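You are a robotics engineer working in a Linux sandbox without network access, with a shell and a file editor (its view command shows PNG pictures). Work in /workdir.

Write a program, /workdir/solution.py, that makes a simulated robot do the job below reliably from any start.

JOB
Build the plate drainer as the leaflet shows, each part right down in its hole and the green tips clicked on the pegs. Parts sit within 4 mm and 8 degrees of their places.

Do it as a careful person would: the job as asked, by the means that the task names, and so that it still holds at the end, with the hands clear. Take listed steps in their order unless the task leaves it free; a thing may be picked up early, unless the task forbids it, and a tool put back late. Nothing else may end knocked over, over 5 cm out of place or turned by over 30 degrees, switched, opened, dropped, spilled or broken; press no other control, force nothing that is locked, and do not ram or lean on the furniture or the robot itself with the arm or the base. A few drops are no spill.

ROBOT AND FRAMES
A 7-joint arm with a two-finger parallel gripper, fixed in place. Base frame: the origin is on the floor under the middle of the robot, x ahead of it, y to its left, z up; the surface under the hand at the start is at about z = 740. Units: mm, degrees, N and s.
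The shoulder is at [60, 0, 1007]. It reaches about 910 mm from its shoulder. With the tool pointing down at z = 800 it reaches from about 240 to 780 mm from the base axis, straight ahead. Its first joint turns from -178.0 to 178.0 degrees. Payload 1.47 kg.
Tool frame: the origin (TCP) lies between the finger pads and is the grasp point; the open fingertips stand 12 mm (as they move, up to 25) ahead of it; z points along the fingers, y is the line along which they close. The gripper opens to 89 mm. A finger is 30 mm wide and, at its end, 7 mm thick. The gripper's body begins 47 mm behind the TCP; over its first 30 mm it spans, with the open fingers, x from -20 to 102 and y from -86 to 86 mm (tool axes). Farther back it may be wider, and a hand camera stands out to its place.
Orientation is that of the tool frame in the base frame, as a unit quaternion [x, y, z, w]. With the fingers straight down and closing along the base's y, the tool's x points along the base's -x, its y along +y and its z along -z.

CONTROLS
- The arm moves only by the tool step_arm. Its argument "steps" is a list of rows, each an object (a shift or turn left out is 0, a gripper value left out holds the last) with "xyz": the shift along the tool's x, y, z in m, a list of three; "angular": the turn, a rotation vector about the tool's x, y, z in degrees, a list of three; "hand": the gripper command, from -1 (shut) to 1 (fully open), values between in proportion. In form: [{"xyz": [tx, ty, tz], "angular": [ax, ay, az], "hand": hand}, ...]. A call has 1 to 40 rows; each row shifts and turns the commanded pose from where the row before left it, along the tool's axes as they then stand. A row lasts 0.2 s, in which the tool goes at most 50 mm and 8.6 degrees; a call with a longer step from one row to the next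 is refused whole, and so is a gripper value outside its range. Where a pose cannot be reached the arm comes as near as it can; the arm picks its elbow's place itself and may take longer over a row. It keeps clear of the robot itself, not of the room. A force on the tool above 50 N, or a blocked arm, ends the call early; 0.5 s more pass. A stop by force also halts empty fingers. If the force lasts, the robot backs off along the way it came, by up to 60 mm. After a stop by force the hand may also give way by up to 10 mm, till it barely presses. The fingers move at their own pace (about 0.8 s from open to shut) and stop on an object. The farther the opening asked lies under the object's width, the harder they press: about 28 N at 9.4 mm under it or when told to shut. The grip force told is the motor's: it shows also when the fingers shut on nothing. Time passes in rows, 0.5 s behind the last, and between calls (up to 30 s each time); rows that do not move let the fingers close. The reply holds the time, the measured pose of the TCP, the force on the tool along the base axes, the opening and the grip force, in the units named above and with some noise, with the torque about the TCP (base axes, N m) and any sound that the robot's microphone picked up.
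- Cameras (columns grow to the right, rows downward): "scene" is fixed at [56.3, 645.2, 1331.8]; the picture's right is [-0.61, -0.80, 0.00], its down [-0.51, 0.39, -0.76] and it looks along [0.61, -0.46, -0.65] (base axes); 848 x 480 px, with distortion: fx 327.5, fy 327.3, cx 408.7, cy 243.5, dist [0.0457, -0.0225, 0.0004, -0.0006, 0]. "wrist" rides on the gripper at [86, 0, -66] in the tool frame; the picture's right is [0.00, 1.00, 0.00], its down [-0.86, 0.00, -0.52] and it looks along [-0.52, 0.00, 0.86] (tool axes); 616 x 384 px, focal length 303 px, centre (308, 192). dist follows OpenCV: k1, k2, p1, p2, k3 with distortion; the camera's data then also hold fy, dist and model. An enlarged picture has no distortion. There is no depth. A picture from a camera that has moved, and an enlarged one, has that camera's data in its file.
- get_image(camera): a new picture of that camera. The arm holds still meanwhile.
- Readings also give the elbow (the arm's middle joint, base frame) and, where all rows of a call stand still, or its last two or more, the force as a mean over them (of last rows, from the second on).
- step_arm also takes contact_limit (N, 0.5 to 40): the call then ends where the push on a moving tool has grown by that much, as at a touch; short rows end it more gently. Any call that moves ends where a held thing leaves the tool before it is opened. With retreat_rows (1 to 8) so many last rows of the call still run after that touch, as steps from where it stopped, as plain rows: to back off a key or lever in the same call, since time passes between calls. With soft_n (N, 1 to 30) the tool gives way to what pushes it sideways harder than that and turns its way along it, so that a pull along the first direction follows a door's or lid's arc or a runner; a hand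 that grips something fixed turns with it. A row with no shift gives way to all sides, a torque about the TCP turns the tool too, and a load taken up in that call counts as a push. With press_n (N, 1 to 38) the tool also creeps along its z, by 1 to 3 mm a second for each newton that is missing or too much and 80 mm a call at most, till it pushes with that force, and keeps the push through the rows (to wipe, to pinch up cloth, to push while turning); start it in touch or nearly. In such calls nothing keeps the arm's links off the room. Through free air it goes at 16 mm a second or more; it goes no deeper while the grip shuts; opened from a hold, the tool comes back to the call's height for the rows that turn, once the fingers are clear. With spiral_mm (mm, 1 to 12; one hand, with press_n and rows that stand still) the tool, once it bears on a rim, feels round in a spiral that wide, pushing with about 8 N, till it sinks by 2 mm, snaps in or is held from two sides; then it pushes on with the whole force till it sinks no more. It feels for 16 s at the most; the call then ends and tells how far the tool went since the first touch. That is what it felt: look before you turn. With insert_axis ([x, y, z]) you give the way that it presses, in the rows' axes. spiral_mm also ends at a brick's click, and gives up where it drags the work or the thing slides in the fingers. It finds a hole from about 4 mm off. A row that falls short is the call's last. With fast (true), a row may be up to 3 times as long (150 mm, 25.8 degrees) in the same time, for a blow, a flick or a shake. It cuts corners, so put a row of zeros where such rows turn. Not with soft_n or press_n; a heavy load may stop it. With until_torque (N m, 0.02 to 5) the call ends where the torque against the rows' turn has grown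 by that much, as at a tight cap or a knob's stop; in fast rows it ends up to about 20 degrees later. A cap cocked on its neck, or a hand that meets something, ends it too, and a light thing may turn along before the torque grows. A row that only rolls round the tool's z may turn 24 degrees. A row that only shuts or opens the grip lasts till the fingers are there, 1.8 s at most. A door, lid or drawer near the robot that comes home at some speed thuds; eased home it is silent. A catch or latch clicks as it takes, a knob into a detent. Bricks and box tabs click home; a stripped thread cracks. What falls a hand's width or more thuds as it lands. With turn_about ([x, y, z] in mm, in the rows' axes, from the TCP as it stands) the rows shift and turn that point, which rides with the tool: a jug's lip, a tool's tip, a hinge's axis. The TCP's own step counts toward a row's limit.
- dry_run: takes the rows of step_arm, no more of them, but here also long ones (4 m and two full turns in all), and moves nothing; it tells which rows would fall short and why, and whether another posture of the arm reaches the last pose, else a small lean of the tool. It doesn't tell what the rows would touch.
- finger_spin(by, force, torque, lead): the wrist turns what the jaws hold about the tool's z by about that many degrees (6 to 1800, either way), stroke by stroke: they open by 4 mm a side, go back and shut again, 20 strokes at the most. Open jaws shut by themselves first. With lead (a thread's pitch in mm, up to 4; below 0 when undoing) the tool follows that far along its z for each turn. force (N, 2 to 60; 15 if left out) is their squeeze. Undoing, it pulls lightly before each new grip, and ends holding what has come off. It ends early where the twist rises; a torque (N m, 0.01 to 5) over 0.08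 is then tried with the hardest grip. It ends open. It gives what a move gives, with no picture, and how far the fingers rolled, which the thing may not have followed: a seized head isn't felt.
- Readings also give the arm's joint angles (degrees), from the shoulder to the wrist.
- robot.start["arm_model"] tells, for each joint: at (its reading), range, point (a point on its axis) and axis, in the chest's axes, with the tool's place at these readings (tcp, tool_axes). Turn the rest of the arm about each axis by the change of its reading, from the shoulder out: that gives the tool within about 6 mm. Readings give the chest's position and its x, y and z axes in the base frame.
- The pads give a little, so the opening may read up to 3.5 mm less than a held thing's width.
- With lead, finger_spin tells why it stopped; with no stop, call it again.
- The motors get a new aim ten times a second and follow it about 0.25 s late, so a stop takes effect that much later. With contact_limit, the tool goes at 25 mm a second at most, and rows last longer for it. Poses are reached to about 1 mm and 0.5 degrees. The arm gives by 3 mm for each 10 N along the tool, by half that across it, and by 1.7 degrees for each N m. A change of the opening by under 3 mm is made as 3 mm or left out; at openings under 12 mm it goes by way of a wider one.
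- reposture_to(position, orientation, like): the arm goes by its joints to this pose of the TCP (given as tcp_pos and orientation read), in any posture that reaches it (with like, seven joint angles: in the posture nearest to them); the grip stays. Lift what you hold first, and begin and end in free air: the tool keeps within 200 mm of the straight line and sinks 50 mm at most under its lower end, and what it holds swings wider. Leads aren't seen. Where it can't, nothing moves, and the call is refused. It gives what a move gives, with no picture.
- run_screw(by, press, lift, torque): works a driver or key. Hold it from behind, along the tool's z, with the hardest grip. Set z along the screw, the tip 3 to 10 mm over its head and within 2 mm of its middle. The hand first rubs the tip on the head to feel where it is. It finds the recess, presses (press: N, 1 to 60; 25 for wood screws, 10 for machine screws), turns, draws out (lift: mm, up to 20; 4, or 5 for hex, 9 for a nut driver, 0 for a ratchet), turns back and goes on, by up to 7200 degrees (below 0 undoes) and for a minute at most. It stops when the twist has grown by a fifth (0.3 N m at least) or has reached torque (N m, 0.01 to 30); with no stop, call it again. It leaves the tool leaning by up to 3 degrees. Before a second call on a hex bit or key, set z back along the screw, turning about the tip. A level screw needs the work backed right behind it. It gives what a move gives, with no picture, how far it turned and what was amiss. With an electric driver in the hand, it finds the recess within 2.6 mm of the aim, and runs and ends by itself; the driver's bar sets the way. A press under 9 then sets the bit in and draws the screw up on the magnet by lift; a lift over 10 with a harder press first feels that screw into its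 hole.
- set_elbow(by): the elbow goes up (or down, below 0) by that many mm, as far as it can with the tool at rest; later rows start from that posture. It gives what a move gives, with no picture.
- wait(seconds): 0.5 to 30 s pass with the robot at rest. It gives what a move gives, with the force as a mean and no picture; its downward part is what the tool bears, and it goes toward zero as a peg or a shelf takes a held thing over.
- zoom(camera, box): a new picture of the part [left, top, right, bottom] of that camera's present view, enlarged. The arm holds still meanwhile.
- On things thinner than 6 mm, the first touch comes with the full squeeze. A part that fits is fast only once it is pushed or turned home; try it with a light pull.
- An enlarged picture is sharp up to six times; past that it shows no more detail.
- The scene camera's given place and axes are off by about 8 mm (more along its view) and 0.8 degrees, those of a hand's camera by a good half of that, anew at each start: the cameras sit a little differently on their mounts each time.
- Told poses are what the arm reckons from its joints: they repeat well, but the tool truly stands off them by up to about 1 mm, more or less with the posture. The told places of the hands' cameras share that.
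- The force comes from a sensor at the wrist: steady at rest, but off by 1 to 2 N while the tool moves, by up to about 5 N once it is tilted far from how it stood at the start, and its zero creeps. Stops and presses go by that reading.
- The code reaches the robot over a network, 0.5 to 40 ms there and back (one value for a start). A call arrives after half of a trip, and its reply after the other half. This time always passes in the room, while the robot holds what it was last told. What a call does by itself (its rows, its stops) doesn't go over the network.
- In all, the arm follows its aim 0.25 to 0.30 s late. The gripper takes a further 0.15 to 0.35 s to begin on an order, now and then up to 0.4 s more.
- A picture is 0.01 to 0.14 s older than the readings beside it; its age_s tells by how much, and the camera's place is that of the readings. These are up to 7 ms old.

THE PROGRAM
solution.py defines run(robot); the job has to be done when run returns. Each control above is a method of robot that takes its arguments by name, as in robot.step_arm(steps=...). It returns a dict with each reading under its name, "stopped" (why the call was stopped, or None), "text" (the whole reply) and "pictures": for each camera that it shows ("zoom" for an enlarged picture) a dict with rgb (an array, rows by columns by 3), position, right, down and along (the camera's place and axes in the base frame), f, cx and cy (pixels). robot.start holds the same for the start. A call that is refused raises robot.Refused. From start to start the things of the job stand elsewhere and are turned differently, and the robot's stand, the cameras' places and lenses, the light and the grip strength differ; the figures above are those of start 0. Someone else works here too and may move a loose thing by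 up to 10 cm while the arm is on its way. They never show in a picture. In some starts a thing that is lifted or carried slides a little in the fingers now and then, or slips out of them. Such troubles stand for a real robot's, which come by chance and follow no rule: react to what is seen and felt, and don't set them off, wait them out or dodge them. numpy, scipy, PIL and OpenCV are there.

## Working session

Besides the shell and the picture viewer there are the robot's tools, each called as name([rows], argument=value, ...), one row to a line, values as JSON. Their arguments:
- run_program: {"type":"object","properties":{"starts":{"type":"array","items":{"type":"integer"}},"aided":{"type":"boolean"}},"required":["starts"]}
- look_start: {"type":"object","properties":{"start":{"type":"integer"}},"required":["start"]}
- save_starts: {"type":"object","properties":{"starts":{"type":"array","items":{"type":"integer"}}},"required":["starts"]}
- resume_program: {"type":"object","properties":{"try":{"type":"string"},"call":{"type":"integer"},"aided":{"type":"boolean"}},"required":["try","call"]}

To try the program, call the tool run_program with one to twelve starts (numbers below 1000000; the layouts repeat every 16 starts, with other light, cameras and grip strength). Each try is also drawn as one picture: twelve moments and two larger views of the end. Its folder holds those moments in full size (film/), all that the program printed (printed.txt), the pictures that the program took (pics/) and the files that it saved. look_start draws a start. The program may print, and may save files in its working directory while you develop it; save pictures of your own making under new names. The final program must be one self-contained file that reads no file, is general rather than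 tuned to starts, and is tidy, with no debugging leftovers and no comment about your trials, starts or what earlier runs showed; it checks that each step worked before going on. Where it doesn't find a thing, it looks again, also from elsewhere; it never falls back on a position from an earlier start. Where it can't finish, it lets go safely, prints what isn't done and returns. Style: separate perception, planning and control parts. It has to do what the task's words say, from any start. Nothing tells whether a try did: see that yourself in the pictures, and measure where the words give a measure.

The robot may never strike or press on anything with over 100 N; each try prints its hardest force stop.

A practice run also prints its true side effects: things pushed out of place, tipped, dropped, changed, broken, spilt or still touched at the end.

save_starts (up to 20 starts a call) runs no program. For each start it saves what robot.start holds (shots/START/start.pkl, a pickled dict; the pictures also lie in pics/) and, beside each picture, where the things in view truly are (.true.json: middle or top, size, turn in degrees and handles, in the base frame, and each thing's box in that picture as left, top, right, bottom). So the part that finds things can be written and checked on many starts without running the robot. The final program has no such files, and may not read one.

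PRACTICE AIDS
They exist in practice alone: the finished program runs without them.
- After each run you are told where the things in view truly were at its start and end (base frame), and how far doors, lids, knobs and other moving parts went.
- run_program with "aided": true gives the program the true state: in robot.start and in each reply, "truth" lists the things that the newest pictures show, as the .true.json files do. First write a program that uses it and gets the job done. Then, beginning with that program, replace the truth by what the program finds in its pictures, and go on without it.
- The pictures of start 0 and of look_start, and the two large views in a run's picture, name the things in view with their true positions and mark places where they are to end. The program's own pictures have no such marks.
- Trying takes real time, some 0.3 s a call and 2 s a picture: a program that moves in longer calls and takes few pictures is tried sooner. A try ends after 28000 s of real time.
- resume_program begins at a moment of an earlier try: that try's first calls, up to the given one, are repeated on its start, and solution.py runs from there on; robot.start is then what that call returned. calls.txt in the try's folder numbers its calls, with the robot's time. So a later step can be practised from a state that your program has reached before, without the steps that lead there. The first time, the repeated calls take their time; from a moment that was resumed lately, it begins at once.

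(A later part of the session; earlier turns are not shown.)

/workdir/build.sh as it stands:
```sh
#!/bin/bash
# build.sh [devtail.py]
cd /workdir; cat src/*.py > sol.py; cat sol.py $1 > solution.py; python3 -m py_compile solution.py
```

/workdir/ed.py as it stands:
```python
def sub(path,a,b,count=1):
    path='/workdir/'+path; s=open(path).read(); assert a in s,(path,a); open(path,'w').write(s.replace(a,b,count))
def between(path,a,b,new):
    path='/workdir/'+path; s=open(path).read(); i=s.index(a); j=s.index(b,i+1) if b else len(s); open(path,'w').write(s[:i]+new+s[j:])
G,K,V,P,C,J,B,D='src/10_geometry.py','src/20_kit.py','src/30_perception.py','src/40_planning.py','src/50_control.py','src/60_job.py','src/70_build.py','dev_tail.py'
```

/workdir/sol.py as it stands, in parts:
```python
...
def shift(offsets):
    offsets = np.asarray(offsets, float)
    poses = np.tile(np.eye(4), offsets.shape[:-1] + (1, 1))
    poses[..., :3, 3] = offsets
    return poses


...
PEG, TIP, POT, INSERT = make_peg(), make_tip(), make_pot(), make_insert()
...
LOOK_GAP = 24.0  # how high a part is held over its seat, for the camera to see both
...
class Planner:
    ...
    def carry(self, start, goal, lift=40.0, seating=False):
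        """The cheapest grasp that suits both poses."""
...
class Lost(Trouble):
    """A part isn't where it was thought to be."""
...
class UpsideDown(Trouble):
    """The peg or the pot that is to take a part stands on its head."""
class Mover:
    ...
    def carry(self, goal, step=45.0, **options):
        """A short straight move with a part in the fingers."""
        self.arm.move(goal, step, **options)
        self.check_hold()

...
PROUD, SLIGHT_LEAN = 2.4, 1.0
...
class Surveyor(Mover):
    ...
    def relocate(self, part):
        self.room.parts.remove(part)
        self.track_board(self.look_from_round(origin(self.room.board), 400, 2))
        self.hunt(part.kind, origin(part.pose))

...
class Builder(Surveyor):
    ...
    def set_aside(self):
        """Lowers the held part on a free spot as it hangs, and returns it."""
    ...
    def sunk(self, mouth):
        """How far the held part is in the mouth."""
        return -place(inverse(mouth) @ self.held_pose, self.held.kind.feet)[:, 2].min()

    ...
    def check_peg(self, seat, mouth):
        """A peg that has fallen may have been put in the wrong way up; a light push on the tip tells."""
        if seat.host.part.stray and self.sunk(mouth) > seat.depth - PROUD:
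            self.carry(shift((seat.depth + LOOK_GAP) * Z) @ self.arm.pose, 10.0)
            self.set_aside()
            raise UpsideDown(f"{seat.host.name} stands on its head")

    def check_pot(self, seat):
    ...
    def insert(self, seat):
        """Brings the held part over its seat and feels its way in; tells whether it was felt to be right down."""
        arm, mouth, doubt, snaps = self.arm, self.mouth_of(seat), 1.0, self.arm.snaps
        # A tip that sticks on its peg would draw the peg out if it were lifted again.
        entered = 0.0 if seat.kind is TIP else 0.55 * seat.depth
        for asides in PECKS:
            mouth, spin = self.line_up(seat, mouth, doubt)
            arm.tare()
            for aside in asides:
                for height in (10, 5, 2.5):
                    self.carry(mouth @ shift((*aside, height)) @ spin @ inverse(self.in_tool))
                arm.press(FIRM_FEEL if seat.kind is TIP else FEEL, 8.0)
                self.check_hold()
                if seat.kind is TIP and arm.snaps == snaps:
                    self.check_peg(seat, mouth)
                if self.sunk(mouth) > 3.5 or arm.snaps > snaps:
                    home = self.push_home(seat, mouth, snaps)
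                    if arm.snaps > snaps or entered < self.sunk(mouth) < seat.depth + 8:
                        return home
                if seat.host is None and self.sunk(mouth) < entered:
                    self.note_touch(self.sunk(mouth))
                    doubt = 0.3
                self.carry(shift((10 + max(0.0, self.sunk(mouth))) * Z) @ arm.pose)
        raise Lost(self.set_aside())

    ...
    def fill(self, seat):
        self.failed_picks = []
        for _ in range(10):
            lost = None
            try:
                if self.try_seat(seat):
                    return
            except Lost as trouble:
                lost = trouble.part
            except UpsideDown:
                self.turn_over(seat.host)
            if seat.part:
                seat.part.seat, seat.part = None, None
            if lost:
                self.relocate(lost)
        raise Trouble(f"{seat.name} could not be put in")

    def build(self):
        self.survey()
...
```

```bash
cd /workdir && cat > tmp/t84.py <<'P'
import glob,re,numpy as np
rows=[]
for f in sorted(glob.glob('runs/0[23]*/log.txt')):
    if int(f[5:8])<22: continue
    t=open(f).read()
    for b in t.split('\n== ')[1:]:
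        if not b.startswith('tip'): continue
        L=[l for l in b.split('\n') if re.match(r'  press (7|14|17|20) ',l) or 'snap' in l]
        seq=[]
        for l in L:
            if 'snap' in l: seq.append('S'); continue
            m=re.match(r'  press (\d+) #\d+ from \[\[(.*?)\]\] to \[\[(.*?)\]\]',l); a=[float(x) for x in m[2].split(',')]; c=[float(x) for x in m[3].split(',')]
            seq.append((int(m[1]),a[2],c[2]))
        rows.append((f[5:-8],b[:5],seq))
first=[next((s for s in r[2] if s!='S'),None) for r in rows]
ok=[(f,r) for f,r in zip(first,rows) if f and sum(s!='S' and s[0]==7 for s in r[2])==1 and r[2][0]!='S']
print(len(rows),len(ok),'depth at 7N',np.percentile([-f[2] for f,r in ok],(0,1,5,25,50,75,95,100)),'travel',np.percentile([f[1]-f[2] for f,r in ok],(0,1,5,50,100)))
print('snapped at 7N',sum(bool(r[2]) and r[2][0]=='S' for r in rows))
for f,r in sorted(ok,key=lambda x:-x[0][2])[:6]: print(r)
for r in rows:
    if sum(s!='S' and s[0]==7 for s in r[2])>1: print(r[0],r[1],' '.join(s if s=='S' else '%d:%.1f'%(s[0],s[2]) for s in r[2][:14]))
P
python3 tmp/t84.py; sed -n '/^class Arm/,/^class Lost/p' src/50_control.py; sed -n '/^class Mover/,$p' src/50_control.py
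```

```text
376 357 depth at 7N [ 3.5   4.1   5.28  5.9   6.2   6.4   6.9  13.5 ] travel [ 6.1  6.5  7.5  8.6 15.7]
snapped at 7N 0
('038_start132', 'tip 4', [(7, 2.6, -3.5), 'S', (14, -3.5, -10.1)])
('031_start101', 'tip 1', [(7, 2.7, -3.9), (14, -3.9, -8.3), 'S', (17, -8.3, -12.7)])
('038_start129', 'tip 2', [(7, 2.3, -3.9), (14, -3.9, -8.3), 'S', (17, -8.3, -12.9)])
('022_start20', 'tip 1', [(7, 2.4, -4.1), (14, -4.1, -8.0), 'S', (17, -8.0, -12.8)])
('031_start108', 'tip 3', [(7, 2.3, -4.1), (14, -4.1, -8.7), 'S', (17, -8.7, -13.1)])
('031_start110', 'tip 3', [(7, 2.9, -4.1), (14, -4.1, -8.6), 'S', (17, -8.6, -13.0)])
022_start16 tip 1 7:0.0 7:-6.0 14:-7.7 17:-8.3 20:-8.9 S
022_start21 tip 3 7:-3.6 14:-7.9 17:-8.3 20:-8.3 7:8.3 7:10.4 7:9.5 7:7.3 7:6.4 7:6.5 7:12.7 7:15.4 7:16.2 7:9.7
026_start36 tip 1 7:0.0 7:-3.7 14:-7.8 S 17:-12.0
026_start43 tip 4 7:0.6 7:0.5 7:0.3 7:0.3 7:0.3 7:0.3 7:0.2 7:0.2 7:0.3 7:-5.2 14:-7.9 S 17:-12.1
026_start45 tip 4 7:-0.2 7:0.4 7:0.4 7:0.3 7:0.2 7:-6.0 S 14:-12.0
026_start48 tip 4 7:-0.4 7:-6.1 14:-9.2 S 17:-13.2
028_start1 tip 1 7:7.0 7:4.3 7:-22.8
031_start104 tip 3 7:-3.2 S 7:8.3 14:7.9 7:-12.2 14:-12.3 17:-12.5 20:-12.7
036_start120 tip 1 7:0.1 7:-5.3 14:-7.7 S 17:-11.9
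038_start125 tip 2 7:-3.2 7:-3.3 7:-3.4 S 7:7.9 14:7.9 7:-23.0 14:-58.1 17:-86.9 20:-88.2 7:-23.2 14:-57.9 17:-90.0 20:-97.2
038_start131 tip 4 7:0.5 7:-6.1 S 14:-12.9
class Arm:
    """Moves the tool and the fingers, and keeps track of the commanded pose."""

    def __init__(self, robot):
        self.robot, self.reply = robot, robot.start
        self.aim, self.snaps, self.unloaded = self.pose, 0, 0.0

    @property
    def pose(self):
        pose = shift(self.reply["tcp_pos"])
        pose[:3, :3] = Rotation.from_quat(self.reply["orientation"]).as_matrix()
        return pose

    @property
    def opening(self):
        return self.reply["width"]

    def step(self, rows, **options):
        self.reply = self.robot.step_arm(steps=rows, **options)
        self.snaps += "snap" in (self.reply.get("heard") or "")
        return not self.reply["stopped"]

    def is_at(self, goal):
        miss = inverse(goal) @ self.pose
        return length(origin(miss)) < 4 and length(turn_of(miss)) < 2

    def follow(self, poses, **options):
        """Goes through the poses; False if something stopped the arm."""
        moves = inverse(np.concatenate([self.aim[None], poses[:-1]])) @ poses
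        rows = [{"xyz": (origin(move) / 1000).tolist(), "angular": turn_of(move).tolist()} for move in moves]
        for first in range(0, len(rows), 40):
            if not self.step(rows[first:first + 40], **options):
                self.aim = self.pose
                return False
        # The commanded pose isn't told; lean the reckoning of it toward the readings.
        miss = inverse(poses[-1]) @ self.pose
        share = 0.3 if length(origin(miss)) < 1.5 else 1.0
        self.aim = poses[-1] @ shift(share * origin(miss)) @ turn(share * turn_of(miss))
        return True

    def move(self, goal, step=45.0, **options):
        return self.follow(straight(self.aim, goal, step), **options)

    def reposture(self, goal, joints):
        """Takes the posture nearest to these joint angles, if the arm can."""
        try:
            self.reply = self.robot.reposture_to(position=origin(goal).tolist(), like=joints.tolist(),
                                                 orientation=Rotation.from_matrix(goal[:3, :3]).as_quat().tolist())
        except self.robot.Refused:
            self.reply = self.robot.set_elbow(by=200)
        self.aim = self.pose

    def tare(self):
        self.unloaded = self.reply["wrist_force"][2]

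    def press(self, force, way):
        """Creeps down till the tool pushes with the force or has gone at least that way."""
        level, axis = self.pose[2, 3], self.aim[:3, :3].T @ -Z
        for _ in range(4):
            free = self.step([{}] * int(np.clip(5 + way / 2.5, 6, 40)), insert_axis=axis.tolist(),
                             press_n=float(np.clip(force + self.unloaded, 1, 38)))
            push = self.reply["wrist_force"][2] - self.unloaded
            if not free or push > 0.75 * force or level - self.pose[2, 3] > way:
                break
        self.aim = shift((self.pose[2, 3] - GIVE * max(0.0, push) - self.aim[2, 3]) * Z) @ self.aim

    def ease(self):
        """Takes most of the push off, and with it the bend that it has put into the arm."""
        self.press(2.6, 5.0)

    def grip(self, opening):
        self.step([{"hand": float(np.clip(2 * opening / WIDEST - 1, -1, 1))}])
        return self.opening


class Lost(Trouble):
class Mover:
    """Moves the hand through the room, with or without a part in it."""

    def __init__(self, robot):
        self.arm = Arm(robot)
        self.kinematics = Kinematics(robot.start)
        self.room = Room(self.kinematics, TABLE_GUESS)
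        self.held = self.grasp = self.in_tool = None

    @property
    def held_pose(self):
        return self.arm.pose @ self.in_tool

    def check_hold(self):
        if self.held and self.arm.reply["stopped"]:
            self.arm.grip(0.0)
        if self.held and self.arm.opening < 0.7 * self.grasp.width:
            part, self.held = self.held, None
            part.pose = self.held_pose
            raise Lost(part)

    def carry(self, goal, step=45.0, **options):
        """A short straight move with a part in the fingers."""
        self.arm.move(goal, step, **options)
        self.check_hold()

    def follow_route(self, goal):
        arm = self.arm
        twist, wrist = self.kinematics.twist(arm.aim), -arm.reply["joint angles"][6]
        legs = self.room.route(arm.aim, wrist + wrap(twist - wrist), goal, arm.opening, self.held, self.in_tool)
        for leg in legs or ():
            arm.follow(leg)
            self.check_hold()
            if not arm.is_at(leg[-1]):
                return False
        return legs is not None

    def straighten(self, allowed):
        """The upper arm winds round as the arm works. Past the allowed angle it is unwound, high over the table."""
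        kinematics = self.kinematics
        if abs(self.arm.reply["joint angles"][2]) > allowed:
            above = shift(kinematics.shoulder) @ turn(Z, kinematics.bearing(self.arm.aim)) @ shift((430, 0, 80)) @ DOWN
            if not self.follow_route(above):
                self.arm.move(shift((above[2, 3] - self.arm.aim[2, 3]) * Z) @ self.arm.aim)
            self.arm.reposture(above, kinematics.solve(above[None])[0][0])
            self.check_hold()

    def try_travel(self, goal):
        """Goes to the goal round all that is in the way; False if the arm finds no way."""
        if self.held is None:
            self.straighten(75)
        if self.follow_route(goal):
            return True
        self.straighten(0)
        return self.follow_route(goal)

    def travel(self, goal):
        if not self.try_travel(goal):
            raise Trouble("the hand finds no way to its goal")


class Camera:
    """The camera on the hand."""

    def __init__(self, robot, arm):
        self.robot, self.arm = robot, arm
        self.error, self.white = np.eye(4), np.ones(3, np.float32)
        self.whole = View(robot.start["pictures"]["wrist"], self, arm.opening)

    def look(self):
        return View(self.robot.get_image(camera="wrist")["pictures"]["wrist"], self, self.arm.opening)

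    def look_at(self, points, margin):
        """An enlarged picture that holds the points and margin mm round them."""
        local = place(inverse(self.arm.pose @ CAMERA_IN_TOOL @ self.error), points)
        pixels, rim = self.whole.pixels(local), margin * self.whole.focal / np.maximum(local[:, 2:], 30)
        size = np.array(self.whole.rgb.shape[1::-1], float)
        low, high = np.clip((pixels - rim).min(0), 0, size), np.clip((pixels + rim).max(0), 0, size)
        share = max(((high - low) / size).max(), 1 / 6)
        if share > 0.9:
            return self.look()
        corner = np.clip((low + high - size * share) / 2, 0, size * (1 - share))
        reply = self.robot.zoom(camera="wrist", box=[round(v) for v in (*corner, *(corner + size * share))])
        return View(reply["pictures"]["zoom"], self, self.arm.opening)
```

```bash
cd /workdir && cat > tmp/e83.py <<'P'
from ed import *
sub(B,'''        """A peg that has fallen may have been put in the wrong way up; a light push on the tip tells."""
        if seat.host.part.stray and self.sunk(mouth) > seat.depth - PROUD:
            self.carry(shift((seat.depth + LOOK_GAP) * Z) @ self.arm.pose, 10.0)
            self.set_aside()
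            raise UpsideDown(f"{seat.host.name} stands on its head")
''','''        """A light push takes a tip right down only if its peg is gone, or was put in the wrong way up after a fall."""
        peg, beyond = seat.host.part, self.sunk(mouth) - seat.depth
        if beyond > 8 or (peg.stray and beyond > -PROUD):
            self.carry(shift((self.sunk(mouth) + LOOK_GAP) * Z) @ self.arm.pose, 10.0)
            self.set_aside()
            raise Lost(peg) if beyond > 8 else UpsideDown(f"{seat.host.name} stands on its head")
''')
sub(B,'''        # A tip that sticks on its peg would draw the peg out if it were lifted again.
        entered = 0.0 if seat.kind is TIP else 0.55 * seat.depth
''','''        # How deep a part has to be to be pushed on, and to be left there. A tip that has caught on its peg
        # would draw the peg out if it were lifted again.
        caught, entered = (1.8, 0.0) if seat.kind is TIP else (3.5, 0.55 * seat.depth)
''')
sub(B,'if self.sunk(mouth) > 3.5 or','if self.sunk(mouth) > caught or')
sub(B,'''                self.relocate(lost)
''','''                self.relocate(lost)
                if lost.seat:
                    self.fill(lost.seat)
''')
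P
python3 tmp/e83.py; python3 mkdev.py resume=038_start125:tip2 upto=tip4
cat > tmp/t85.py <<'P'
import glob,re,sys,numpy as np,collections
D=collections.defaultdict(list)
for f in sorted(glob.glob('runs/0[23]*/log.txt')):
    if int(f[5:8]) not in (26,29,31,36,38): continue
    t=open(f).read()
    for b in t.split('\n== ')[1:]:
        k=b.split()[0]; 
        if k=='hoop': k='tall' if int(b.split()[1])<5 else 'low'
        if k=='tip' or '036_start112' in f: continue
        for l in b.split('\n'):
            m=re.match(r'  press (4|8|14) #\d+ from \[\[(.*?)\]\] to \[\[(.*?)\]\]',l)
            if m:
                c=max(float(x.split(',')[2]) for x in m[3].split('], [')); a=float(m[2].split('], [')[0].split(',')[2])
                if m[1]=='8' and a<-16.5 and k=='tall': continue
                D[k,m[1]].append(round(-c,1))
for k,v in sorted(D.items()):
    v=sorted(v); print(k,len(v),v[:14],'med',np.median(v),v[-5:])
P
python3 tmp/t85.py
```

```text
call 177
('insert', '14') 1 [84.0] med 84.0 [84.0]
('insert', '4') 54 [6.3, 6.3, 7.0, 7.8, 8.4, 8.4, 8.6, 8.6, 8.8, 8.8, 9.2, 9.3, 9.3, 9.4] med 10.3 [11.5, 11.5, 11.6, 12.2, 12.6]
('insert', '8') 54 [83.7, 87.5, 87.6, 87.6, 87.9, 87.9, 87.9, 88.0, 88.1, 88.1, 88.1, 88.1, 88.2, 88.2] med 88.55 [90.0, 90.0, 90.1, 90.6, 91.2]
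('low', '14') 3 [13.0, 13.5, 13.8] med 13.5 [13.0, 13.5, 13.8]
('low', '4') 166 [1.3, 2.1, 2.5, 2.9, 5.9, 6.0, 6.5, 6.9, 6.9, 7.0, 7.1, 7.2, 7.2, 7.2] med 9.2 [12.0, 12.1, 12.5, 12.5, 12.5]
('low', '8') 162 [12.9, 13.4, 13.9, 18.1, 18.2, 18.2, 18.3, 18.5, 18.6, 18.6, 18.6, 18.6, 18.7, 18.7] med 19.4 [22.8, 23.0, 23.4, 24.3, 24.5]
('peg', '4') 223 [-0.2, 1.3, 1.7, 8.8, 8.9, 9.1, 9.2, 9.4, 9.5, 9.6, 9.6, 9.6, 9.7, 9.9] med 12.2 [16.0, 16.0, 16.1, 16.2, 16.2]
('peg', '8') 220 [16.3, 17.0, 17.4, 17.4, 17.4, 17.5, 17.6, 17.6, 17.6, 17.7, 17.8, 17.8, 17.8, 17.8] med 18.6 [19.5, 19.5, 19.6, 19.6, 19.7]
('pot', '4') 54 [6.2, 7.3, 7.3, 7.3, 7.3, 7.5, 7.6, 7.9, 7.9, 8.0, 8.3, 8.4, 8.4, 8.4] med 9.0 [10.3, 10.3, 11.2, 11.8, 15.0]
('pot', '8') 54 [17.2, 17.5, 17.6, 17.6, 17.7, 17.8, 17.9, 18.0, 18.0, 18.1, 18.1, 18.2, 18.2, 18.2] med 18.45 [19.0, 19.0, 19.0, 22.6, 23.7]
('tall', '14') 15 [6.1, 6.4, 7.2, 9.0, 9.1, 9.2, 9.3, 9.4, 9.5, 9.6, 9.7, 13.4, 13.5, 13.8] med 9.4 [9.7, 13.4, 13.5, 13.8, 15.2]
('tall', '4') 244 [-1.9, -0.8, -0.7, -0.6, -0.5, -0.2, -0.1, 0.0, 0.1, 0.6, 0.8, 0.8, 1.2, 1.2] med 8.8 [12.0, 12.2, 12.2, 13.0, 13.1]
('tall', '8') 228 [6.2, 6.5, 7.1, 8.8, 9.0, 9.0, 9.1, 9.5, 9.6, 9.7, 9.8, 13.4, 13.7, 14.1] med 18.6 [21.2, 21.4, 21.6, 22.2, 27.2]
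```

resume_program(try="038_start125", call=177)

```text
start 125: the program ran to its end; ended at 468 s after 98 calls; force stops 0; side effects: none; picture: runs/039_start125/film.png
truly, at the start (base frame, mm): tall plate hoop middle [490.0, 559.0, 804.0], turned -90.0 degrees; tall plate hoop middle [490.0, 493.0, 804.0], turned -90.0 degrees; tall plate hoop middle [490.0, 460.0, 804.0], turned -90.0 degrees; tall plate hoop middle [490.0, 394.0, 804.0], turned -90.0 degrees; low saucer hoop middle [490.0, 522.0, 788.0], turned -90.0 degrees; low saucer hoop middle [490.0, 423.0, 788.0], turned -90.0 degrees; low saucer hoop middle [490.0, 357.0, 788.0], turned -90.0 degrees; glass peg middle [445.0, -80.0, 807.0], turned -90.0 degrees; glass peg middle [445.0, -136.0, 807.0], turned -90.0 degrees; glass peg middle [445.0, -192.0, 807.0], turned -90.0 degrees; glass peg middle [445.0, -248.0, 807.0], turned -90.0 degrees; cutlery pot middle [636.0, -194.0, 797.0], turned -93.0 degrees; pot drain insert middle [596.0, -72.0, 809.0], turned 63.0 degrees; peg tip middle [294.0, -21.0, 749.0], turned -87.0 degrees; peg tip middle [305.0, -122.0, 751.0], turned -166.0 degrees; peg tip middle [332.0, -215.0, 761.0], turned 89.0 degrees
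truly, at the end (base frame, mm): tall plate hoop middle [490.0, 562.0, 804.0], turned -90.0 degrees; tall plate hoop middle [490.0, 496.0, 804.0], turned -90.0 degrees; tall plate hoop middle [490.0, 463.0, 804.0], turned -90.0 degrees; tall plate hoop middle [490.0, 397.0, 804.0], turned -90.0 degrees; low saucer hoop middle [490.0, 522.0, 788.0], turned -90.0 degrees; low saucer hoop middle [490.0, 423.0, 788.0], turned -90.0 degrees; low saucer hoop middle [490.0, 357.0, 788.0], turned -90.0 degrees; glass peg middle [568.0, 265.0, 815.0], turned -54.0 degrees; glass peg middle [568.0, 185.0, 815.0], turned -60.0 degrees; glass peg middle [568.0, 105.0, 815.0], turned 109.0 degrees; glass peg middle [568.0, 25.0, 815.0], turned -111.0 degrees; cutlery pot middle [636.0, -194.0, 797.0], turned -93.0 degrees; pot drain insert middle [596.0, -72.0, 809.0], turned 63.0 degrees; peg tip middle [568.0, 25.0, 871.0], turned 150.0 degrees; peg tip middle [568.0, 265.0, 871.0], turned 45.0 degrees; peg tip middle [568.0, 185.0, 872.0], turned 136.0 degrees
The plate drainer is built.  tip 4 {'press 7 ': 5, 'check q': 6, 'snap': 3}
cpu 54 calls 98
```

```bash
cd /workdir && python3 mkdev.py && rm -rf tmp/src_040 && cp -r src tmp/src_040
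```

```text
(no output)
```

run_program(starts=[136,137,138,139,140,141,142,143,144,145,146,147])

```text
start 136: the program ran to its end; ended at 608 s after 423 calls; force stops 0; side effects: none; picture: runs/040_start136/film.png
truly, at the start (base frame, mm): tall plate hoop middle [93.0, 741.0, 804.0], turned -45.0 degrees; tall plate hoop middle [140.0, 695.0, 804.0], turned -45.0 degrees; tall plate hoop middle [163.0, 671.0, 804.0], turned -45.0 degrees; tall plate hoop middle [210.0, 625.0, 804.0], turned -45.0 degrees; low saucer hoop middle [119.0, 716.0, 788.0], turned -45.0 degrees; low saucer hoop middle [189.0, 646.0, 788.0], turned -45.0 degrees; low saucer hoop middle [235.0, 599.0, 788.0], turned -45.0 degrees; glass peg middle [513.0, 258.0, 807.0], turned -45.0 degrees; glass peg middle [552.0, 218.0, 807.0], turned -45.0 degrees; glass peg middle [592.0, 179.0, 807.0], turned -45.0 degrees; glass peg middle [631.0, 139.0, 807.0], turned -45.0 degrees; cutlery pot middle [651.0, 354.0, 797.0], turned 13.0 degrees; pot drain insert middle [736.0, 306.0, 809.0], turned -1.0 degrees; peg tip middle [451.0, 236.0, 761.0], turned -35.0 degrees; peg tip middle [507.0, 190.0, 761.0], turned -63.0 degrees; peg tip middle [523.0, 97.0, 761.0], turned 73.0 degrees
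truly, at the end (base frame, mm): tall plate hoop middle [326.0, 467.0, 812.0], turned -45.0 degrees; tall plate hoop middle [305.0, 488.0, 812.0], turned -45.0 degrees; tall plate hoop middle [284.0, 509.0, 812.0], turned -45.0 degrees; tall plate hoop middle [262.0, 531.0, 812.0], turned -45.0 degrees; low saucer hoop middle [390.0, 403.0, 796.0], turned -45.0 degrees; low saucer hoop middle [368.0, 425.0, 796.0], turned -45.0 degrees; low saucer hoop middle [347.0, 446.0, 796.0], turned 135.0 degrees; glass peg middle [356.0, 589.0, 815.0], turned 64.0 degrees; glass peg middle [412.0, 533.0, 815.0], turned -62.0 degrees; glass peg middle [469.0, 476.0, 815.0], turned -42.0 degrees; glass peg middle [526.0, 419.0, 815.0], turned -88.0 degrees; cutlery pot middle [445.0, 346.0, 805.0], turned -44.0 degrees; pot drain insert middle [444.0, 345.0, 821.0], turned 24.0 degrees; peg tip middle [356.0, 589.0, 872.0], turned -136.0 degrees; peg tip middle [412.0, 533.0, 872.0], turned -46.0 degrees; peg tip middle [469.0, 476.0, 871.0], turned 77.0 degrees
The plate drainer is built.  insert {'press 4 ': 13, 'press 7 ': 4, 'check q': 43, 'snap': 4}
cpu 46 calls 423

start 137: the program ran to its end; ended at 677 s after 458 calls; force stops 0; side effects: none; picture: runs/040_start137/film.png
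truly, at the start (base frame, mm): tall plate hoop middle [-13.0, 777.0, 804.0], turned -45.0 degrees; tall plate hoop middle [34.0, 730.0, 804.0], turned -45.0 degrees; tall plate hoop middle [57.0, 707.0, 804.0], turned -45.0 degrees; tall plate hoop middle [104.0, 660.0, 804.0], turned -45.0 degrees; low saucer hoop middle [13.0, 751.0, 788.0], turned -45.0 degrees; low saucer hoop middle [83.0, 681.0, 788.0], turned -45.0 degrees; low saucer hoop middle [129.0, 634.0, 788.0], turned -45.0 degrees; glass peg middle [407.0, 293.0, 807.0], turned -45.0 degrees; glass peg middle [446.0, 254.0, 807.0], turned -45.0 degrees; glass peg middle [486.0, 214.0, 807.0], turned -45.0 degrees; glass peg middle [525.0, 175.0, 807.0], turned -45.0 degrees; cutlery pot middle [527.0, 405.0, 797.0], turned -13.0 degrees; pot drain insert middle [580.0, 290.0, 809.0], turned -45.0 degrees; peg tip middle [274.0, 267.0, 761.0], turned -48.0 degrees; peg tip middle [327.0, 175.0, 751.0], turned 91.0 degrees; peg tip middle [450.0, 200.0, 761.0], turned -139.0 degrees
truly, at the end (base frame, mm): tall plate hoop middle [219.0, 503.0, 812.0], turned -45.0 degrees; tall plate hoop middle [199.0, 524.0, 812.0], turned -45.0 degrees; tall plate hoop middle [178.0, 545.0, 812.0], turned -45.0 degrees; tall plate hoop middle [156.0, 566.0, 812.0], turned -45.0 degrees; low saucer hoop middle [262.0, 460.0, 796.0], turned -45.0 degrees; low saucer hoop middle [240.0, 480.0, 796.0], turned -45.0 degrees; low saucer hoop middle [283.0, 438.0, 796.0], turned 135.0 degrees; glass peg middle [306.0, 568.0, 815.0], turned 97.0 degrees; glass peg middle [363.0, 511.0, 815.0], turned 52.0 degrees; glass peg middle [419.0, 455.0, 815.0], turned 6.0 degrees; cutlery pot middle [339.0, 382.0, 805.0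], turned 1.0 degrees; pot drain insert middle [338.0, 382.0, 821.0], turned -121.0 degrees; peg tip middle [250.0, 625.0, 871.0], turned -76.0 degrees; peg tip middle [306.0, 568.0, 872.0], turned 47.0 degrees; peg tip middle [363.0, 511.0, 872.0], turned -84.0 degrees; peg tip middle [419.0, 455.0, 872.0], turned -71.0 degrees
The plate drainer is built.  insert {'press 4 ': 14, 'press 7 ': 4, 'check q': 45, 'snap': 4}
cpu 55 calls 458

start 138: the program ran to its end; ended at 808 s after 468 calls; force stops 0; side effects: none; picture: runs/040_start138/film.png
truly, at the start (base frame, mm): tall plate hoop middle [93.0, 741.0, 804.0], turned -45.0 degrees; tall plate hoop middle [140.0, 695.0, 804.0], turned -45.0 degrees; tall plate hoop middle [163.0, 671.0, 804.0], turned -45.0 degrees; tall plate hoop middle [210.0, 625.0, 804.0], turned -45.0 degrees; low saucer hoop middle [119.0, 716.0, 788.0], turned -45.0 degrees; low saucer hoop middle [189.0, 646.0, 788.0], turned -45.0 degrees; low saucer hoop middle [235.0, 599.0, 788.0], turned -45.0 degrees; glass peg middle [513.0, 258.0, 807.0], turned -45.0 degrees; glass peg middle [552.0, 218.0, 807.0], turned -45.0 degrees; glass peg middle [592.0, 179.0, 807.0], turned -45.0 degrees; glass peg middle [631.0, 139.0, 807.0], turned -45.0 degrees; cutlery pot middle [615.0, 325.0, 797.0], turned -45.0 degrees; pot drain insert middle [765.0, 445.0, 756.0], turned -46.0 degrees; peg tip middle [417.0, 197.0, 761.0], turned 140.0 degrees; peg tip middle [474.0, 116.0, 761.0], turned 119.0 degrees; peg tip middle [520.0, 87.0, 761.0], turned -166.0 degrees
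truly, at the end (base frame, mm): tall plate hoop middle [326.0, 467.0, 812.0], turned -45.0 degrees; tall plate hoop middle [305.0, 488.0, 812.0], turned -45.0 degrees; tall plate hoop middle [283.0, 509.0, 812.0], turned -45.0 degrees; tall plate hoop middle [262.0, 531.0, 812.0], turned -45.0 degrees; low saucer hoop middle [388.0, 404.0, 796.0], turned -45.0 degrees; low saucer hoop middle [368.0, 425.0, 796.0], turned -45.0 degrees; low saucer hoop middle [345.0, 447.0, 796.0], turned 135.0 degrees; glass peg middle [356.0, 589.0, 815.0], turned 24.0 degrees; glass peg middle [412.0, 533.0, 815.0], turned 0.0 degrees; glass peg middle [469.0, 476.0, 815.0], turned 136.0 degrees; glass peg middle [526.0, 419.0, 815.0], turned -14.0 degrees; cutlery pot middle [446.0, 347.0, 805.0], turned 77.0 degrees; pot drain insert middle [446.0, 347.0, 821.0], turned -139.0 degrees; peg tip middle [356.0, 589.0, 872.0], turned -151.0 degrees; peg tip middle [412.0, 533.0, 872.0], turned 0.0 degrees; peg tip middle [469.0, 476.0, 872.0], turned 22.0 degrees
The plate drainer is built.  insert {'relocate': 1, 'press 4 ': 13, 'press 7 ': 4, 'check q': 42, 'snap': 4, 'left the': 1}
cpu 142 calls 468

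start 139: the program ran to its end; ended at 688 s after 460 calls; force stops 0; side effects: none; picture: runs/040_start139/film.png
truly, at the start (base frame, mm): tall plate hoop middle [164.0, 671.0, 804.0], turned -45.0 degrees; tall plate hoop middle [210.0, 624.0, 804.0], turned -45.0 degrees; tall plate hoop middle [234.0, 601.0, 804.0], turned -45.0 degrees; tall plate hoop middle [280.0, 554.0, 804.0], turned -45.0 degrees; low saucer hoop middle [190.0, 645.0, 788.0], turned -45.0 degrees; low saucer hoop middle [260.0, 575.0, 788.0], turned -45.0 degrees; low saucer hoop middle [306.0, 528.0, 788.0], turned -45.0 degrees; glass peg middle [583.0, 187.0, 807.0], turned -45.0 degrees; glass peg middle [623.0, 148.0, 807.0], turned -45.0 degrees; glass peg middle [663.0, 108.0, 807.0], turned -45.0 degrees; glass peg middle [702.0, 69.0, 807.0], turned -45.0 degrees; cutlery pot middle [634.0, 252.0, 797.0], turned -133.0 degrees; pot drain insert middle [730.0, 158.0, 809.0], turned 161.0 degrees; peg tip middle [427.0, 123.0, 749.0], turned -47.0 degrees; peg tip middle [547.0, 49.0, 761.0], turned 67.0 degrees; peg tip middle [622.0, 29.0, 761.0], turned 133.0 degrees
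truly, at the end (base frame, mm): tall plate hoop middle [396.0, 396.0, 812.0], turned -45.0 degrees; tall plate hoop middle [375.0, 418.0, 812.0], turned -45.0 degrees; tall plate hoop middle [355.0, 439.0, 812.0], turned -45.0 degrees; tall plate hoop middle [333.0, 460.0, 812.0], turned -45.0 degrees; low saucer hoop middle [460.0, 333.0, 796.0], turned -45.0 degrees; low saucer hoop middle [438.0, 355.0, 796.0], turned -45.0 degrees; low saucer hoop middle [418.0, 375.0, 796.0], turned 135.0 degrees; glass peg middle [426.0, 519.0, 815.0], turned -5.0 degrees; glass peg middle [483.0, 462.0, 815.0], turned -23.0 degrees; glass peg middle [539.0, 405.0, 815.0], turned -177.0 degrees; glass peg middle [596.0, 349.0, 815.0], turned 162.0 degrees; cutlery pot middle [516.0, 276.0, 805.0], turned 64.0 degrees; pot drain insert middle [515.0, 276.0, 821.0], turned -78.0 degrees; peg tip middle [596.0, 349.0, 871.0], turned 165.0 degrees; peg tip middle [426.0, 519.0, 872.0], turned 11.0 degrees; peg tip middle [483.0, 462.0, 872.0], turned -13.0 degrees
The plate drainer is built.  insert {'press 4 ': 13, 'press 7 ': 4, 'check q': 45, 'snap': 4}
cpu 53 calls 460

start 140: the program ran to its end; ended at 636 s after 435 calls; force stops 0; side effects: none; picture: runs/040_start140/film.png
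truly, at the start (base frame, mm): tall plate hoop middle [490.0, 558.0, 804.0], turned -90.0 degrees; tall plate hoop middle [490.0, 492.0, 804.0], turned -90.0 degrees; tall plate hoop middle [490.0, 459.0, 804.0], turned -90.0 degrees; tall plate hoop middle [490.0, 393.0, 804.0], turned -90.0 degrees; low saucer hoop middle [490.0, 522.0, 788.0], turned -90.0 degrees; low saucer hoop middle [490.0, 423.0, 788.0], turned -90.0 degrees; low saucer hoop middle [490.0, 357.0, 788.0], turned -90.0 degrees; glass peg middle [445.0, -80.0, 807.0], turned -90.0 degrees; glass peg middle [445.0, -136.0, 807.0], turned -90.0 degrees; glass peg middle [445.0, -192.0, 807.0], turned -90.0 degrees; glass peg middle [445.0, -248.0, 807.0], turned -90.0 degrees; cutlery pot middle [574.0, -86.0, 797.0], turned -73.0 degrees; pot drain insert middle [528.0, -221.0, 809.0], turned -179.0 degrees; peg tip middle [392.0, -118.0, 761.0], turned 93.0 degrees; peg tip middle [408.0, -163.0, 761.0], turned 163.0 degrees; peg tip middle [352.0, -198.0, 761.0], turned -153.0 degrees
truly, at the end (base frame, mm): tall plate hoop middle [460.0, 200.0, 812.0], turned -90.0 degrees; tall plate hoop middle [461.0, 230.0, 812.0], turned -90.0 degrees; tall plate hoop middle [461.0, 260.0, 812.0], turned -90.0 degrees; tall plate hoop middle [460.0, 290.0, 812.0], turned -90.0 degrees; low saucer hoop middle [460.0, 110.0, 796.0], turned -90.0 degrees; low saucer hoop middle [460.0, 139.0, 796.0], turned -90.0 degrees; low saucer hoop middle [461.0, 170.0, 796.0], turned 90.0 degrees; glass peg middle [568.0, 265.0, 815.0], turned -58.0 degrees; glass peg middle [568.0, 185.0, 815.0], turned -92.0 degrees; glass peg middle [568.0, 105.0, 815.0], turned 116.0 degrees; glass peg middle [568.0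, 25.0, 815.0], turned -46.0 degrees; cutlery pot middle [461.0, 30.0, 805.0], turned -45.0 degrees; pot drain insert middle [460.0, 30.0, 821.0], turned -151.0 degrees; peg tip middle [568.0, 265.0, 872.0], turned 49.0 degrees; peg tip middle [568.0, 185.0, 872.0], turned 89.0 degrees; peg tip middle [568.0, 105.0, 872.0], turned -113.0 degrees
The plate drainer is built.  insert {'relocate': 1, 'press 4 ': 16, 'press 7 ': 4, 'check q': 37, 'snap': 4}
cpu 50 calls 435

start 141: the program ran to its end; ended at 887 s after 555 calls; force stops 0; side effects: none; picture: runs/040_start141/film.png
truly, at the start (base frame, mm): tall plate hoop middle [490.0, 559.0, 804.0], turned -90.0 degrees; tall plate hoop middle [490.0, 493.0, 804.0], turned -90.0 degrees; tall plate hoop middle [490.0, 460.0, 804.0], turned -90.0 degrees; tall plate hoop middle [490.0, 394.0, 804.0], turned -90.0 degrees; low saucer hoop middle [490.0, 522.0, 788.0], turned -90.0 degrees; low saucer hoop middle [490.0, 423.0, 788.0], turned -90.0 degrees; low saucer hoop middle [490.0, 357.0, 788.0], turned -90.0 degrees; glass peg middle [445.0, -80.0, 807.0], turned -90.0 degrees; glass peg middle [445.0, -136.0, 807.0], turned -90.0 degrees; glass peg middle [445.0, -192.0, 807.0], turned -90.0 degrees; glass peg middle [445.0, -248.0, 807.0], turned -90.0 degrees; cutlery pot middle [636.0, -194.0, 797.0], turned -93.0 degrees; pot drain insert middle [596.0, -72.0, 809.0], turned 63.0 degrees; peg tip middle [294.0, -21.0, 749.0], turned -87.0 degrees; peg tip middle [305.0, -122.0, 751.0], turned -166.0 degrees; peg tip middle [332.0, -215.0, 761.0], turned 89.0 degrees
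truly, at the end (base frame, mm): tall plate hoop middle [461.0, 200.0, 812.0], turned -90.0 degrees; tall plate hoop middle [460.0, 230.0, 812.0], turned -90.0 degrees; tall plate hoop middle [461.0, 260.0, 812.0], turned -90.0 degrees; tall plate hoop middle [461.0, 290.0, 812.0], turned -90.0 degrees; low saucer hoop middle [460.0, 109.0, 796.0], turned -90.0 degrees; low saucer hoop middle [461.0, 140.0, 796.0], turned -90.0 degrees; low saucer hoop middle [461.0, 170.0, 796.0], turned 90.0 degrees; glass peg middle [568.0, 265.0, 815.0], turned -59.0 degrees; glass peg middle [568.0, 185.0, 815.0], turned -41.0 degrees; glass peg middle [568.0, 105.0, 815.0], turned -50.0 degrees; glass peg middle [568.0, 25.0, 815.0], turned -55.0 degrees; cutlery pot middle [461.0, 31.0, 805.0], turned -62.0 degrees; pot drain insert middle [461.0, 31.0, 821.0], turned 79.0 degrees; peg tip middle [568.0, 25.0, 872.0], turned 154.0 degrees; peg tip middle [568.0, 265.0, 872.0], turned -110.0 degrees; peg tip middle [568.0, 185.0, 872.0], turned 48.0 degrees
The plate drainer is built.  insert {'relocate': 2, 'press 4 ': 13, 'press 7 ': 4, 'check q': 49, 'snap': 4}
cpu 134 calls 555

start 142: the program ran to its end; ended at 610 s after 426 calls; force stops 0; side effects: none; picture: runs/040_start142/film.png
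truly, at the start (base frame, mm): tall plate hoop middle [22.0, 671.0, 804.0], turned -45.0 degrees; tall plate hoop middle [69.0, 624.0, 804.0], turned -45.0 degrees; tall plate hoop middle [92.0, 601.0, 804.0], turned -45.0 degrees; tall plate hoop middle [139.0, 554.0, 804.0], turned -45.0 degrees; low saucer hoop middle [48.0, 645.0, 788.0], turned -45.0 degrees; low saucer hoop middle [118.0, 575.0, 788.0], turned -45.0 degrees; low saucer hoop middle [165.0, 528.0, 788.0], turned -45.0 degrees; glass peg middle [442.0, 187.0, 807.0], turned -45.0 degrees; glass peg middle [482.0, 148.0, 807.0], turned -45.0 degrees; glass peg middle [521.0, 108.0, 807.0], turned -45.0 degrees; glass peg middle [561.0, 69.0, 807.0], turned -45.0 degrees; cutlery pot middle [564.0, 311.0, 797.0], turned -128.0 degrees; pot drain insert middle [633.0, 217.0, 809.0], turned -72.0 degrees; peg tip middle [351.0, 175.0, 761.0], turned -51.0 degrees; peg tip middle [386.0, 71.0, 761.0], turned -140.0 degrees; peg tip middle [482.0, 100.0, 761.0], turned 120.0 degrees
truly, at the end (base frame, mm): tall plate hoop middle [255.0, 396.0, 812.0], turned -45.0 degrees; tall plate hoop middle [234.0, 417.0, 812.0], turned -45.0 degrees; tall plate hoop middle [213.0, 439.0, 812.0], turned -46.0 degrees; tall plate hoop middle [192.0, 460.0, 812.0], turned -45.0 degrees; low saucer hoop middle [319.0, 333.0, 796.0], turned -45.0 degrees; low saucer hoop middle [297.0, 354.0, 796.0], turned -45.0 degrees; low saucer hoop middle [275.0, 376.0, 796.0], turned 135.0 degrees; glass peg middle [285.0, 518.0, 815.0], turned 87.0 degrees; glass peg middle [342.0, 462.0, 815.0], turned 61.0 degrees; glass peg middle [398.0, 405.0, 815.0], turned 4.0 degrees; glass peg middle [455.0, 349.0, 815.0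], turned 56.0 degrees; cutlery pot middle [374.0, 276.0, 805.0], turned 114.0 degrees; pot drain insert middle [374.0, 275.0, 821.0], turned -53.0 degrees; peg tip middle [285.0, 518.0, 872.0], turned -61.0 degrees; peg tip middle [342.0, 462.0, 872.0], turned 120.0 degrees; peg tip middle [398.0, 405.0, 872.0], turned 78.0 degrees
The plate drainer is built.  insert {'press 4 ': 14, 'press 7 ': 4, 'check q': 41, 'snap': 4}
cpu 42 calls 426

start 143: the program ran to its end; ended at 615 s after 425 calls; force stops 0; side effects: none; picture: runs/040_start143/film.png
truly, at the start (base frame, mm): tall plate hoop middle [58.0, 635.0, 804.0], turned -45.0 degrees; tall plate hoop middle [104.0, 589.0, 804.0], turned -45.0 degrees; tall plate hoop middle [128.0, 565.0, 804.0], turned -45.0 degrees; tall plate hoop middle [174.0, 519.0, 804.0], turned -45.0 degrees; low saucer hoop middle [83.0, 610.0, 788.0], turned -45.0 degrees; low saucer hoop middle [153.0, 540.0, 788.0], turned -45.0 degrees; low saucer hoop middle [200.0, 493.0, 788.0], turned -45.0 degrees; glass peg middle [477.0, 152.0, 807.0], turned -45.0 degrees; glass peg middle [517.0, 112.0, 807.0], turned -45.0 degrees; glass peg middle [557.0, 73.0, 807.0], turned -45.0 degrees; glass peg middle [596.0, 33.0, 807.0], turned -45.0 degrees; cutlery pot middle [580.0, 249.0, 797.0], turned 118.0 degrees; pot drain insert middle [712.0, 190.0, 809.0], turned 99.0 degrees; peg tip middle [339.0, 114.0, 761.0], turned 149.0 degrees; peg tip middle [424.0, 64.0, 761.0], turned 30.0 degrees; peg tip middle [479.0, 27.0, 761.0], turned -121.0 degrees
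truly, at the end (base frame, mm): tall plate hoop middle [290.0, 362.0, 812.0], turned -45.0 degrees; tall plate hoop middle [269.0, 383.0, 812.0], turned -45.0 degrees; tall plate hoop middle [248.0, 404.0, 812.0], turned -45.0 degrees; tall plate hoop middle [227.0, 425.0, 812.0], turned -45.0 degrees; low saucer hoop middle [354.0, 297.0, 796.0], turned -45.0 degrees; low saucer hoop middle [333.0, 319.0, 796.0], turned -45.0 degrees; low saucer hoop middle [312.0, 340.0, 796.0], turned 135.0 degrees; glass peg middle [320.0, 483.0, 815.0], turned -124.0 degrees; glass peg middle [377.0, 427.0, 815.0], turned -8.0 degrees; glass peg middle [433.0, 370.0, 815.0], turned -6.0 degrees; glass peg middle [490.0, 313.0, 815.0], turned -8.0 degrees; cutlery pot middle [411.0, 241.0, 805.0], turned 56.0 degrees; pot drain insert middle [410.0, 242.0, 821.0], turned 159.0 degrees; peg tip middle [320.0, 483.0, 872.0], turned 161.0 degrees; peg tip middle [377.0, 427.0, 872.0], turned -7.0 degrees; peg tip middle [433.0, 370.0, 872.0], turned -174.0 degrees
The plate drainer is built.  insert {'press 4 ': 13, 'press 7 ': 4, 'check q': 43, 'snap': 4}
cpu 44 calls 425

start 144: the program ran to its end; ended at 759 s after 472 calls; force stops 0; side effects: none; picture: runs/040_start144/film.png
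truly, at the start (base frame, mm): tall plate hoop middle [490.0, 559.0, 804.0], turned -90.0 degrees; tall plate hoop middle [490.0, 493.0, 804.0], turned -90.0 degrees; tall plate hoop middle [490.0, 460.0, 804.0], turned -90.0 degrees; tall plate hoop middle [490.0, 394.0, 804.0], turned -90.0 degrees; low saucer hoop middle [490.0, 522.0, 788.0], turned -90.0 degrees; low saucer hoop middle [490.0, 423.0, 788.0], turned -90.0 degrees; low saucer hoop middle [490.0, 357.0, 788.0], turned -90.0 degrees; glass peg middle [445.0, -80.0, 807.0], turned -90.0 degrees; glass peg middle [445.0, -136.0, 807.0], turned -90.0 degrees; glass peg middle [445.0, -192.0, 807.0], turned -90.0 degrees; glass peg middle [445.0, -248.0, 807.0], turned -90.0 degrees; cutlery pot middle [726.0, -226.0, 768.0], turned 90.0 degrees; pot drain insert middle [565.0, -230.0, 809.0], turned 33.0 degrees; peg tip middle [302.0, -67.0, 751.0], turned -9.0 degrees; peg tip middle [304.0, -163.0, 751.0], turned 109.0 degrees; peg tip middle [368.0, -226.0, 761.0], turned 91.0 degrees
truly, at the end (base frame, mm): tall plate hoop middle [460.0, 200.0, 812.0], turned -90.0 degrees; tall plate hoop middle [460.0, 230.0, 812.0], turned -90.0 degrees; tall plate hoop middle [461.0, 260.0, 812.0], turned -90.0 degrees; tall plate hoop middle [461.0, 290.0, 812.0], turned -90.0 degrees; low saucer hoop middle [461.0, 110.0, 796.0], turned -90.0 degrees; low saucer hoop middle [461.0, 140.0, 796.0], turned -90.0 degrees; low saucer hoop middle [461.0, 170.0, 796.0], turned 90.0 degrees; glass peg middle [568.0, 266.0, 815.0], turned -52.0 degrees; glass peg middle [568.0, 185.0, 815.0], turned 87.0 degrees; glass peg middle [568.0, 105.0, 815.0], turned -50.0 degrees; glass peg middle [568.0, 25.0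, 815.0], turned -57.0 degrees; cutlery pot middle [460.0, 29.0, 805.0], turned -13.0 degrees; pot drain insert middle [460.0, 30.0, 821.0], turned 63.0 degrees; peg tip middle [568.0, 266.0, 871.0], turned 74.0 degrees; peg tip middle [568.0, 185.0, 872.0], turned -53.0 degrees; peg tip middle [568.0, 105.0, 871.0], turned -54.0 degrees
The plate drainer is built.  insert {'relocate': 2, 'press 4 ': 13, 'press 7 ': 4, 'check q': 39, 'snap': 4}
cpu 73 calls 472

start 145: the program ran to its end; ended at 872 s after 518 calls; force stops 0; side effects: none; picture: runs/040_start145/film.png
truly, at the start (base frame, mm): tall plate hoop middle [-13.0, 777.0, 804.0], turned -45.0 degrees; tall plate hoop middle [34.0, 730.0, 804.0], turned -45.0 degrees; tall plate hoop middle [57.0, 707.0, 804.0], turned -45.0 degrees; tall plate hoop middle [104.0, 660.0, 804.0], turned -45.0 degrees; low saucer hoop middle [13.0, 751.0, 788.0], turned -45.0 degrees; low saucer hoop middle [83.0, 681.0, 788.0], turned -45.0 degrees; low saucer hoop middle [129.0, 634.0, 788.0], turned -45.0 degrees; glass peg middle [407.0, 293.0, 807.0], turned -45.0 degrees; glass peg middle [446.0, 254.0, 807.0], turned -45.0 degrees; glass peg middle [486.0, 214.0, 807.0], turned -45.0 degrees; glass peg middle [525.0, 175.0, 807.0], turned -45.0 degrees; cutlery pot middle [607.0, 363.0, 797.0], turned 128.0 degrees; pot drain insert middle [547.0, 286.0, 809.0], turned -134.0 degrees; peg tip middle [273.0, 294.0, 761.0], turned 113.0 degrees; peg tip middle [349.0, 175.0, 761.0], turned -77.0 degrees; peg tip middle [457.0, 200.0, 761.0], turned -60.0 degrees
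truly, at the end (base frame, mm): tall plate hoop middle [220.0, 502.0, 812.0], turned -45.0 degrees; tall plate hoop middle [199.0, 524.0, 812.0], turned -45.0 degrees; tall plate hoop middle [177.0, 544.0, 812.0], turned -45.0 degrees; tall plate hoop middle [156.0, 566.0, 812.0], turned -45.0 degrees; low saucer hoop middle [263.0, 460.0, 796.0], turned -45.0 degrees; low saucer hoop middle [242.0, 479.0, 796.0], turned -45.0 degrees; low saucer hoop middle [283.0, 438.0, 796.0], turned 135.0 degrees; glass peg middle [250.0, 625.0, 815.0], turned 58.0 degrees; glass peg middle [306.0, 567.0, 815.0], turned -12.0 degrees; glass peg middle [363.0, 511.0, 815.0], turned -12.0 degrees; glass peg middle [420.0, 454.0, 815.0], turned -18.0 degrees; cutlery pot middle [339.0, 382.0, 805.0], turned -58.0 degrees; pot drain insert middle [339.0, 381.0, 821.0], turned -110.0 degrees; peg tip middle [250.0, 625.0, 872.0], turned 151.0 degrees; peg tip middle [306.0, 568.0, 872.0], turned -64.0 degrees; peg tip middle [363.0, 511.0, 872.0], turned 28.0 degrees
The plate drainer is built.  insert {'relocate': 5, 'no room': 1, 'press 4 ': 13, 'press 7 ': 4, 'check q': 37, 'snap': 4, 'left the': 5}
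cpu 158 calls 518

start 146: the program ran to its end; ended at 625 s after 402 calls; force stops 0; side effects: none; picture: runs/040_start146/film.png
truly, at the start (base frame, mm): tall plate hoop middle [-13.0, 777.0, 804.0], turned -45.0 degrees; tall plate hoop middle [34.0, 730.0, 804.0], turned -45.0 degrees; tall plate hoop middle [57.0, 707.0, 804.0], turned -45.0 degrees; tall plate hoop middle [104.0, 660.0, 804.0], turned -45.0 degrees; low saucer hoop middle [13.0, 751.0, 788.0], turned -45.0 degrees; low saucer hoop middle [83.0, 681.0, 788.0], turned -45.0 degrees; low saucer hoop middle [129.0, 634.0, 788.0], turned -45.0 degrees; glass peg middle [407.0, 293.0, 807.0], turned -45.0 degrees; glass peg middle [446.0, 254.0, 807.0], turned -45.0 degrees; glass peg middle [486.0, 214.0, 807.0], turned -45.0 degrees; glass peg middle [525.0, 175.0, 807.0], turned -45.0 degrees; cutlery pot middle [634.0, 343.0, 797.0], turned 55.0 degrees; pot drain insert middle [513.0, 387.0, 809.0], turned 32.0 degrees; peg tip middle [271.0, 258.0, 761.0], turned -116.0 degrees; peg tip middle [404.0, 216.0, 761.0], turned 19.0 degrees; peg tip middle [406.0, 74.0, 749.0], turned -42.0 degrees
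truly, at the end (base frame, mm): tall plate hoop middle [220.0, 502.0, 812.0], turned -45.0 degrees; tall plate hoop middle [198.0, 524.0, 812.0], turned -45.0 degrees; tall plate hoop middle [177.0, 545.0, 812.0], turned -45.0 degrees; tall plate hoop middle [156.0, 566.0, 812.0], turned -45.0 degrees; low saucer hoop middle [262.0, 460.0, 796.0], turned -45.0 degrees; low saucer hoop middle [241.0, 481.0, 796.0], turned -45.0 degrees; low saucer hoop middle [283.0, 439.0, 796.0], turned -45.0 degrees; glass peg middle [249.0, 625.0, 815.0], turned -6.0 degrees; glass peg middle [306.0, 568.0, 815.0], turned -13.0 degrees; glass peg middle [363.0, 512.0, 815.0], turned -62.0 degrees; glass peg middle [420.0, 455.0, 815.0], turned -138.0 degrees; cutlery pot middle [340.0, 382.0, 805.0], turned -86.0 degrees; pot drain insert middle [341.0, 382.0, 821.0], turned 107.0 degrees; peg tip middle [250.0, 625.0, 872.0], turned 104.0 degrees; peg tip middle [306.0, 568.0, 872.0], turned -14.0 degrees; peg tip middle [420.0, 455.0, 872.0], turned -120.0 degrees
The plate drainer is built.  insert {'press 4 ': 13, 'press 7 ': 4, 'check q': 37, 'snap': 4}
cpu 49 calls 402

start 147: the program ran to its end; ended at 1188 s after 564 calls; force stops 0; side effects: none; picture: runs/040_start147/film.png
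truly, at the start (base frame, mm): tall plate hoop middle [128.0, 635.0, 804.0], turned -45.0 degrees; tall plate hoop middle [175.0, 589.0, 804.0], turned -45.0 degrees; tall plate hoop middle [198.0, 565.0, 804.0], turned -45.0 degrees; tall plate hoop middle [245.0, 519.0, 804.0], turned -45.0 degrees; low saucer hoop middle [154.0, 610.0, 788.0], turned -45.0 degrees; low saucer hoop middle [224.0, 540.0, 788.0], turned -45.0 degrees; low saucer hoop middle [271.0, 493.0, 788.0], turned -45.0 degrees; glass peg middle [548.0, 152.0, 807.0], turned -45.0 degrees; glass peg middle [588.0, 112.0, 807.0], turned -45.0 degrees; glass peg middle [627.0, 73.0, 807.0], turned -45.0 degrees; glass peg middle [667.0, 33.0, 807.0], turned -45.0 degrees; cutlery pot middle [854.0, 239.0, 768.0], turned 127.0 degrees; pot drain insert middle [662.0, 194.0, 809.0], turned 133.0 degrees; peg tip middle [552.0, 100.0, 761.0], turned 32.0 degrees; peg tip middle [501.0, 23.0, 761.0], turned 26.0 degrees; peg tip middle [519.0, -39.0, 749.0], turned -41.0 degrees
truly, at the end (base frame, mm): tall plate hoop middle [361.0, 361.0, 812.0], turned -45.0 degrees; tall plate hoop middle [340.0, 382.0, 812.0], turned -45.0 degrees; tall plate hoop middle [319.0, 403.0, 812.0], turned -45.0 degrees; tall plate hoop middle [298.0, 425.0, 812.0], turned -45.0 degrees; low saucer hoop middle [425.0, 298.0, 796.0], turned -45.0 degrees; low saucer hoop middle [404.0, 319.0, 796.0], turned -45.0 degrees; low saucer hoop middle [382.0, 340.0, 796.0], turned 135.0 degrees; glass peg middle [561.0, 313.0, 815.0], turned -86.0 degrees; cutlery pot middle [962.0, 64.0, 769.0], turned 108.0 degrees; pot drain insert middle [662.0, 194.0, 809.0], turned 133.0 degrees
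Stopped: pot could not be put in. Not done: pot, insert.  pot {'relocate': 10, 'press 4 ': 11, 'press 7 ': 4, 'check q': 38, 'snap': 4, 'left the': 2}
cpu 332 calls 564
```

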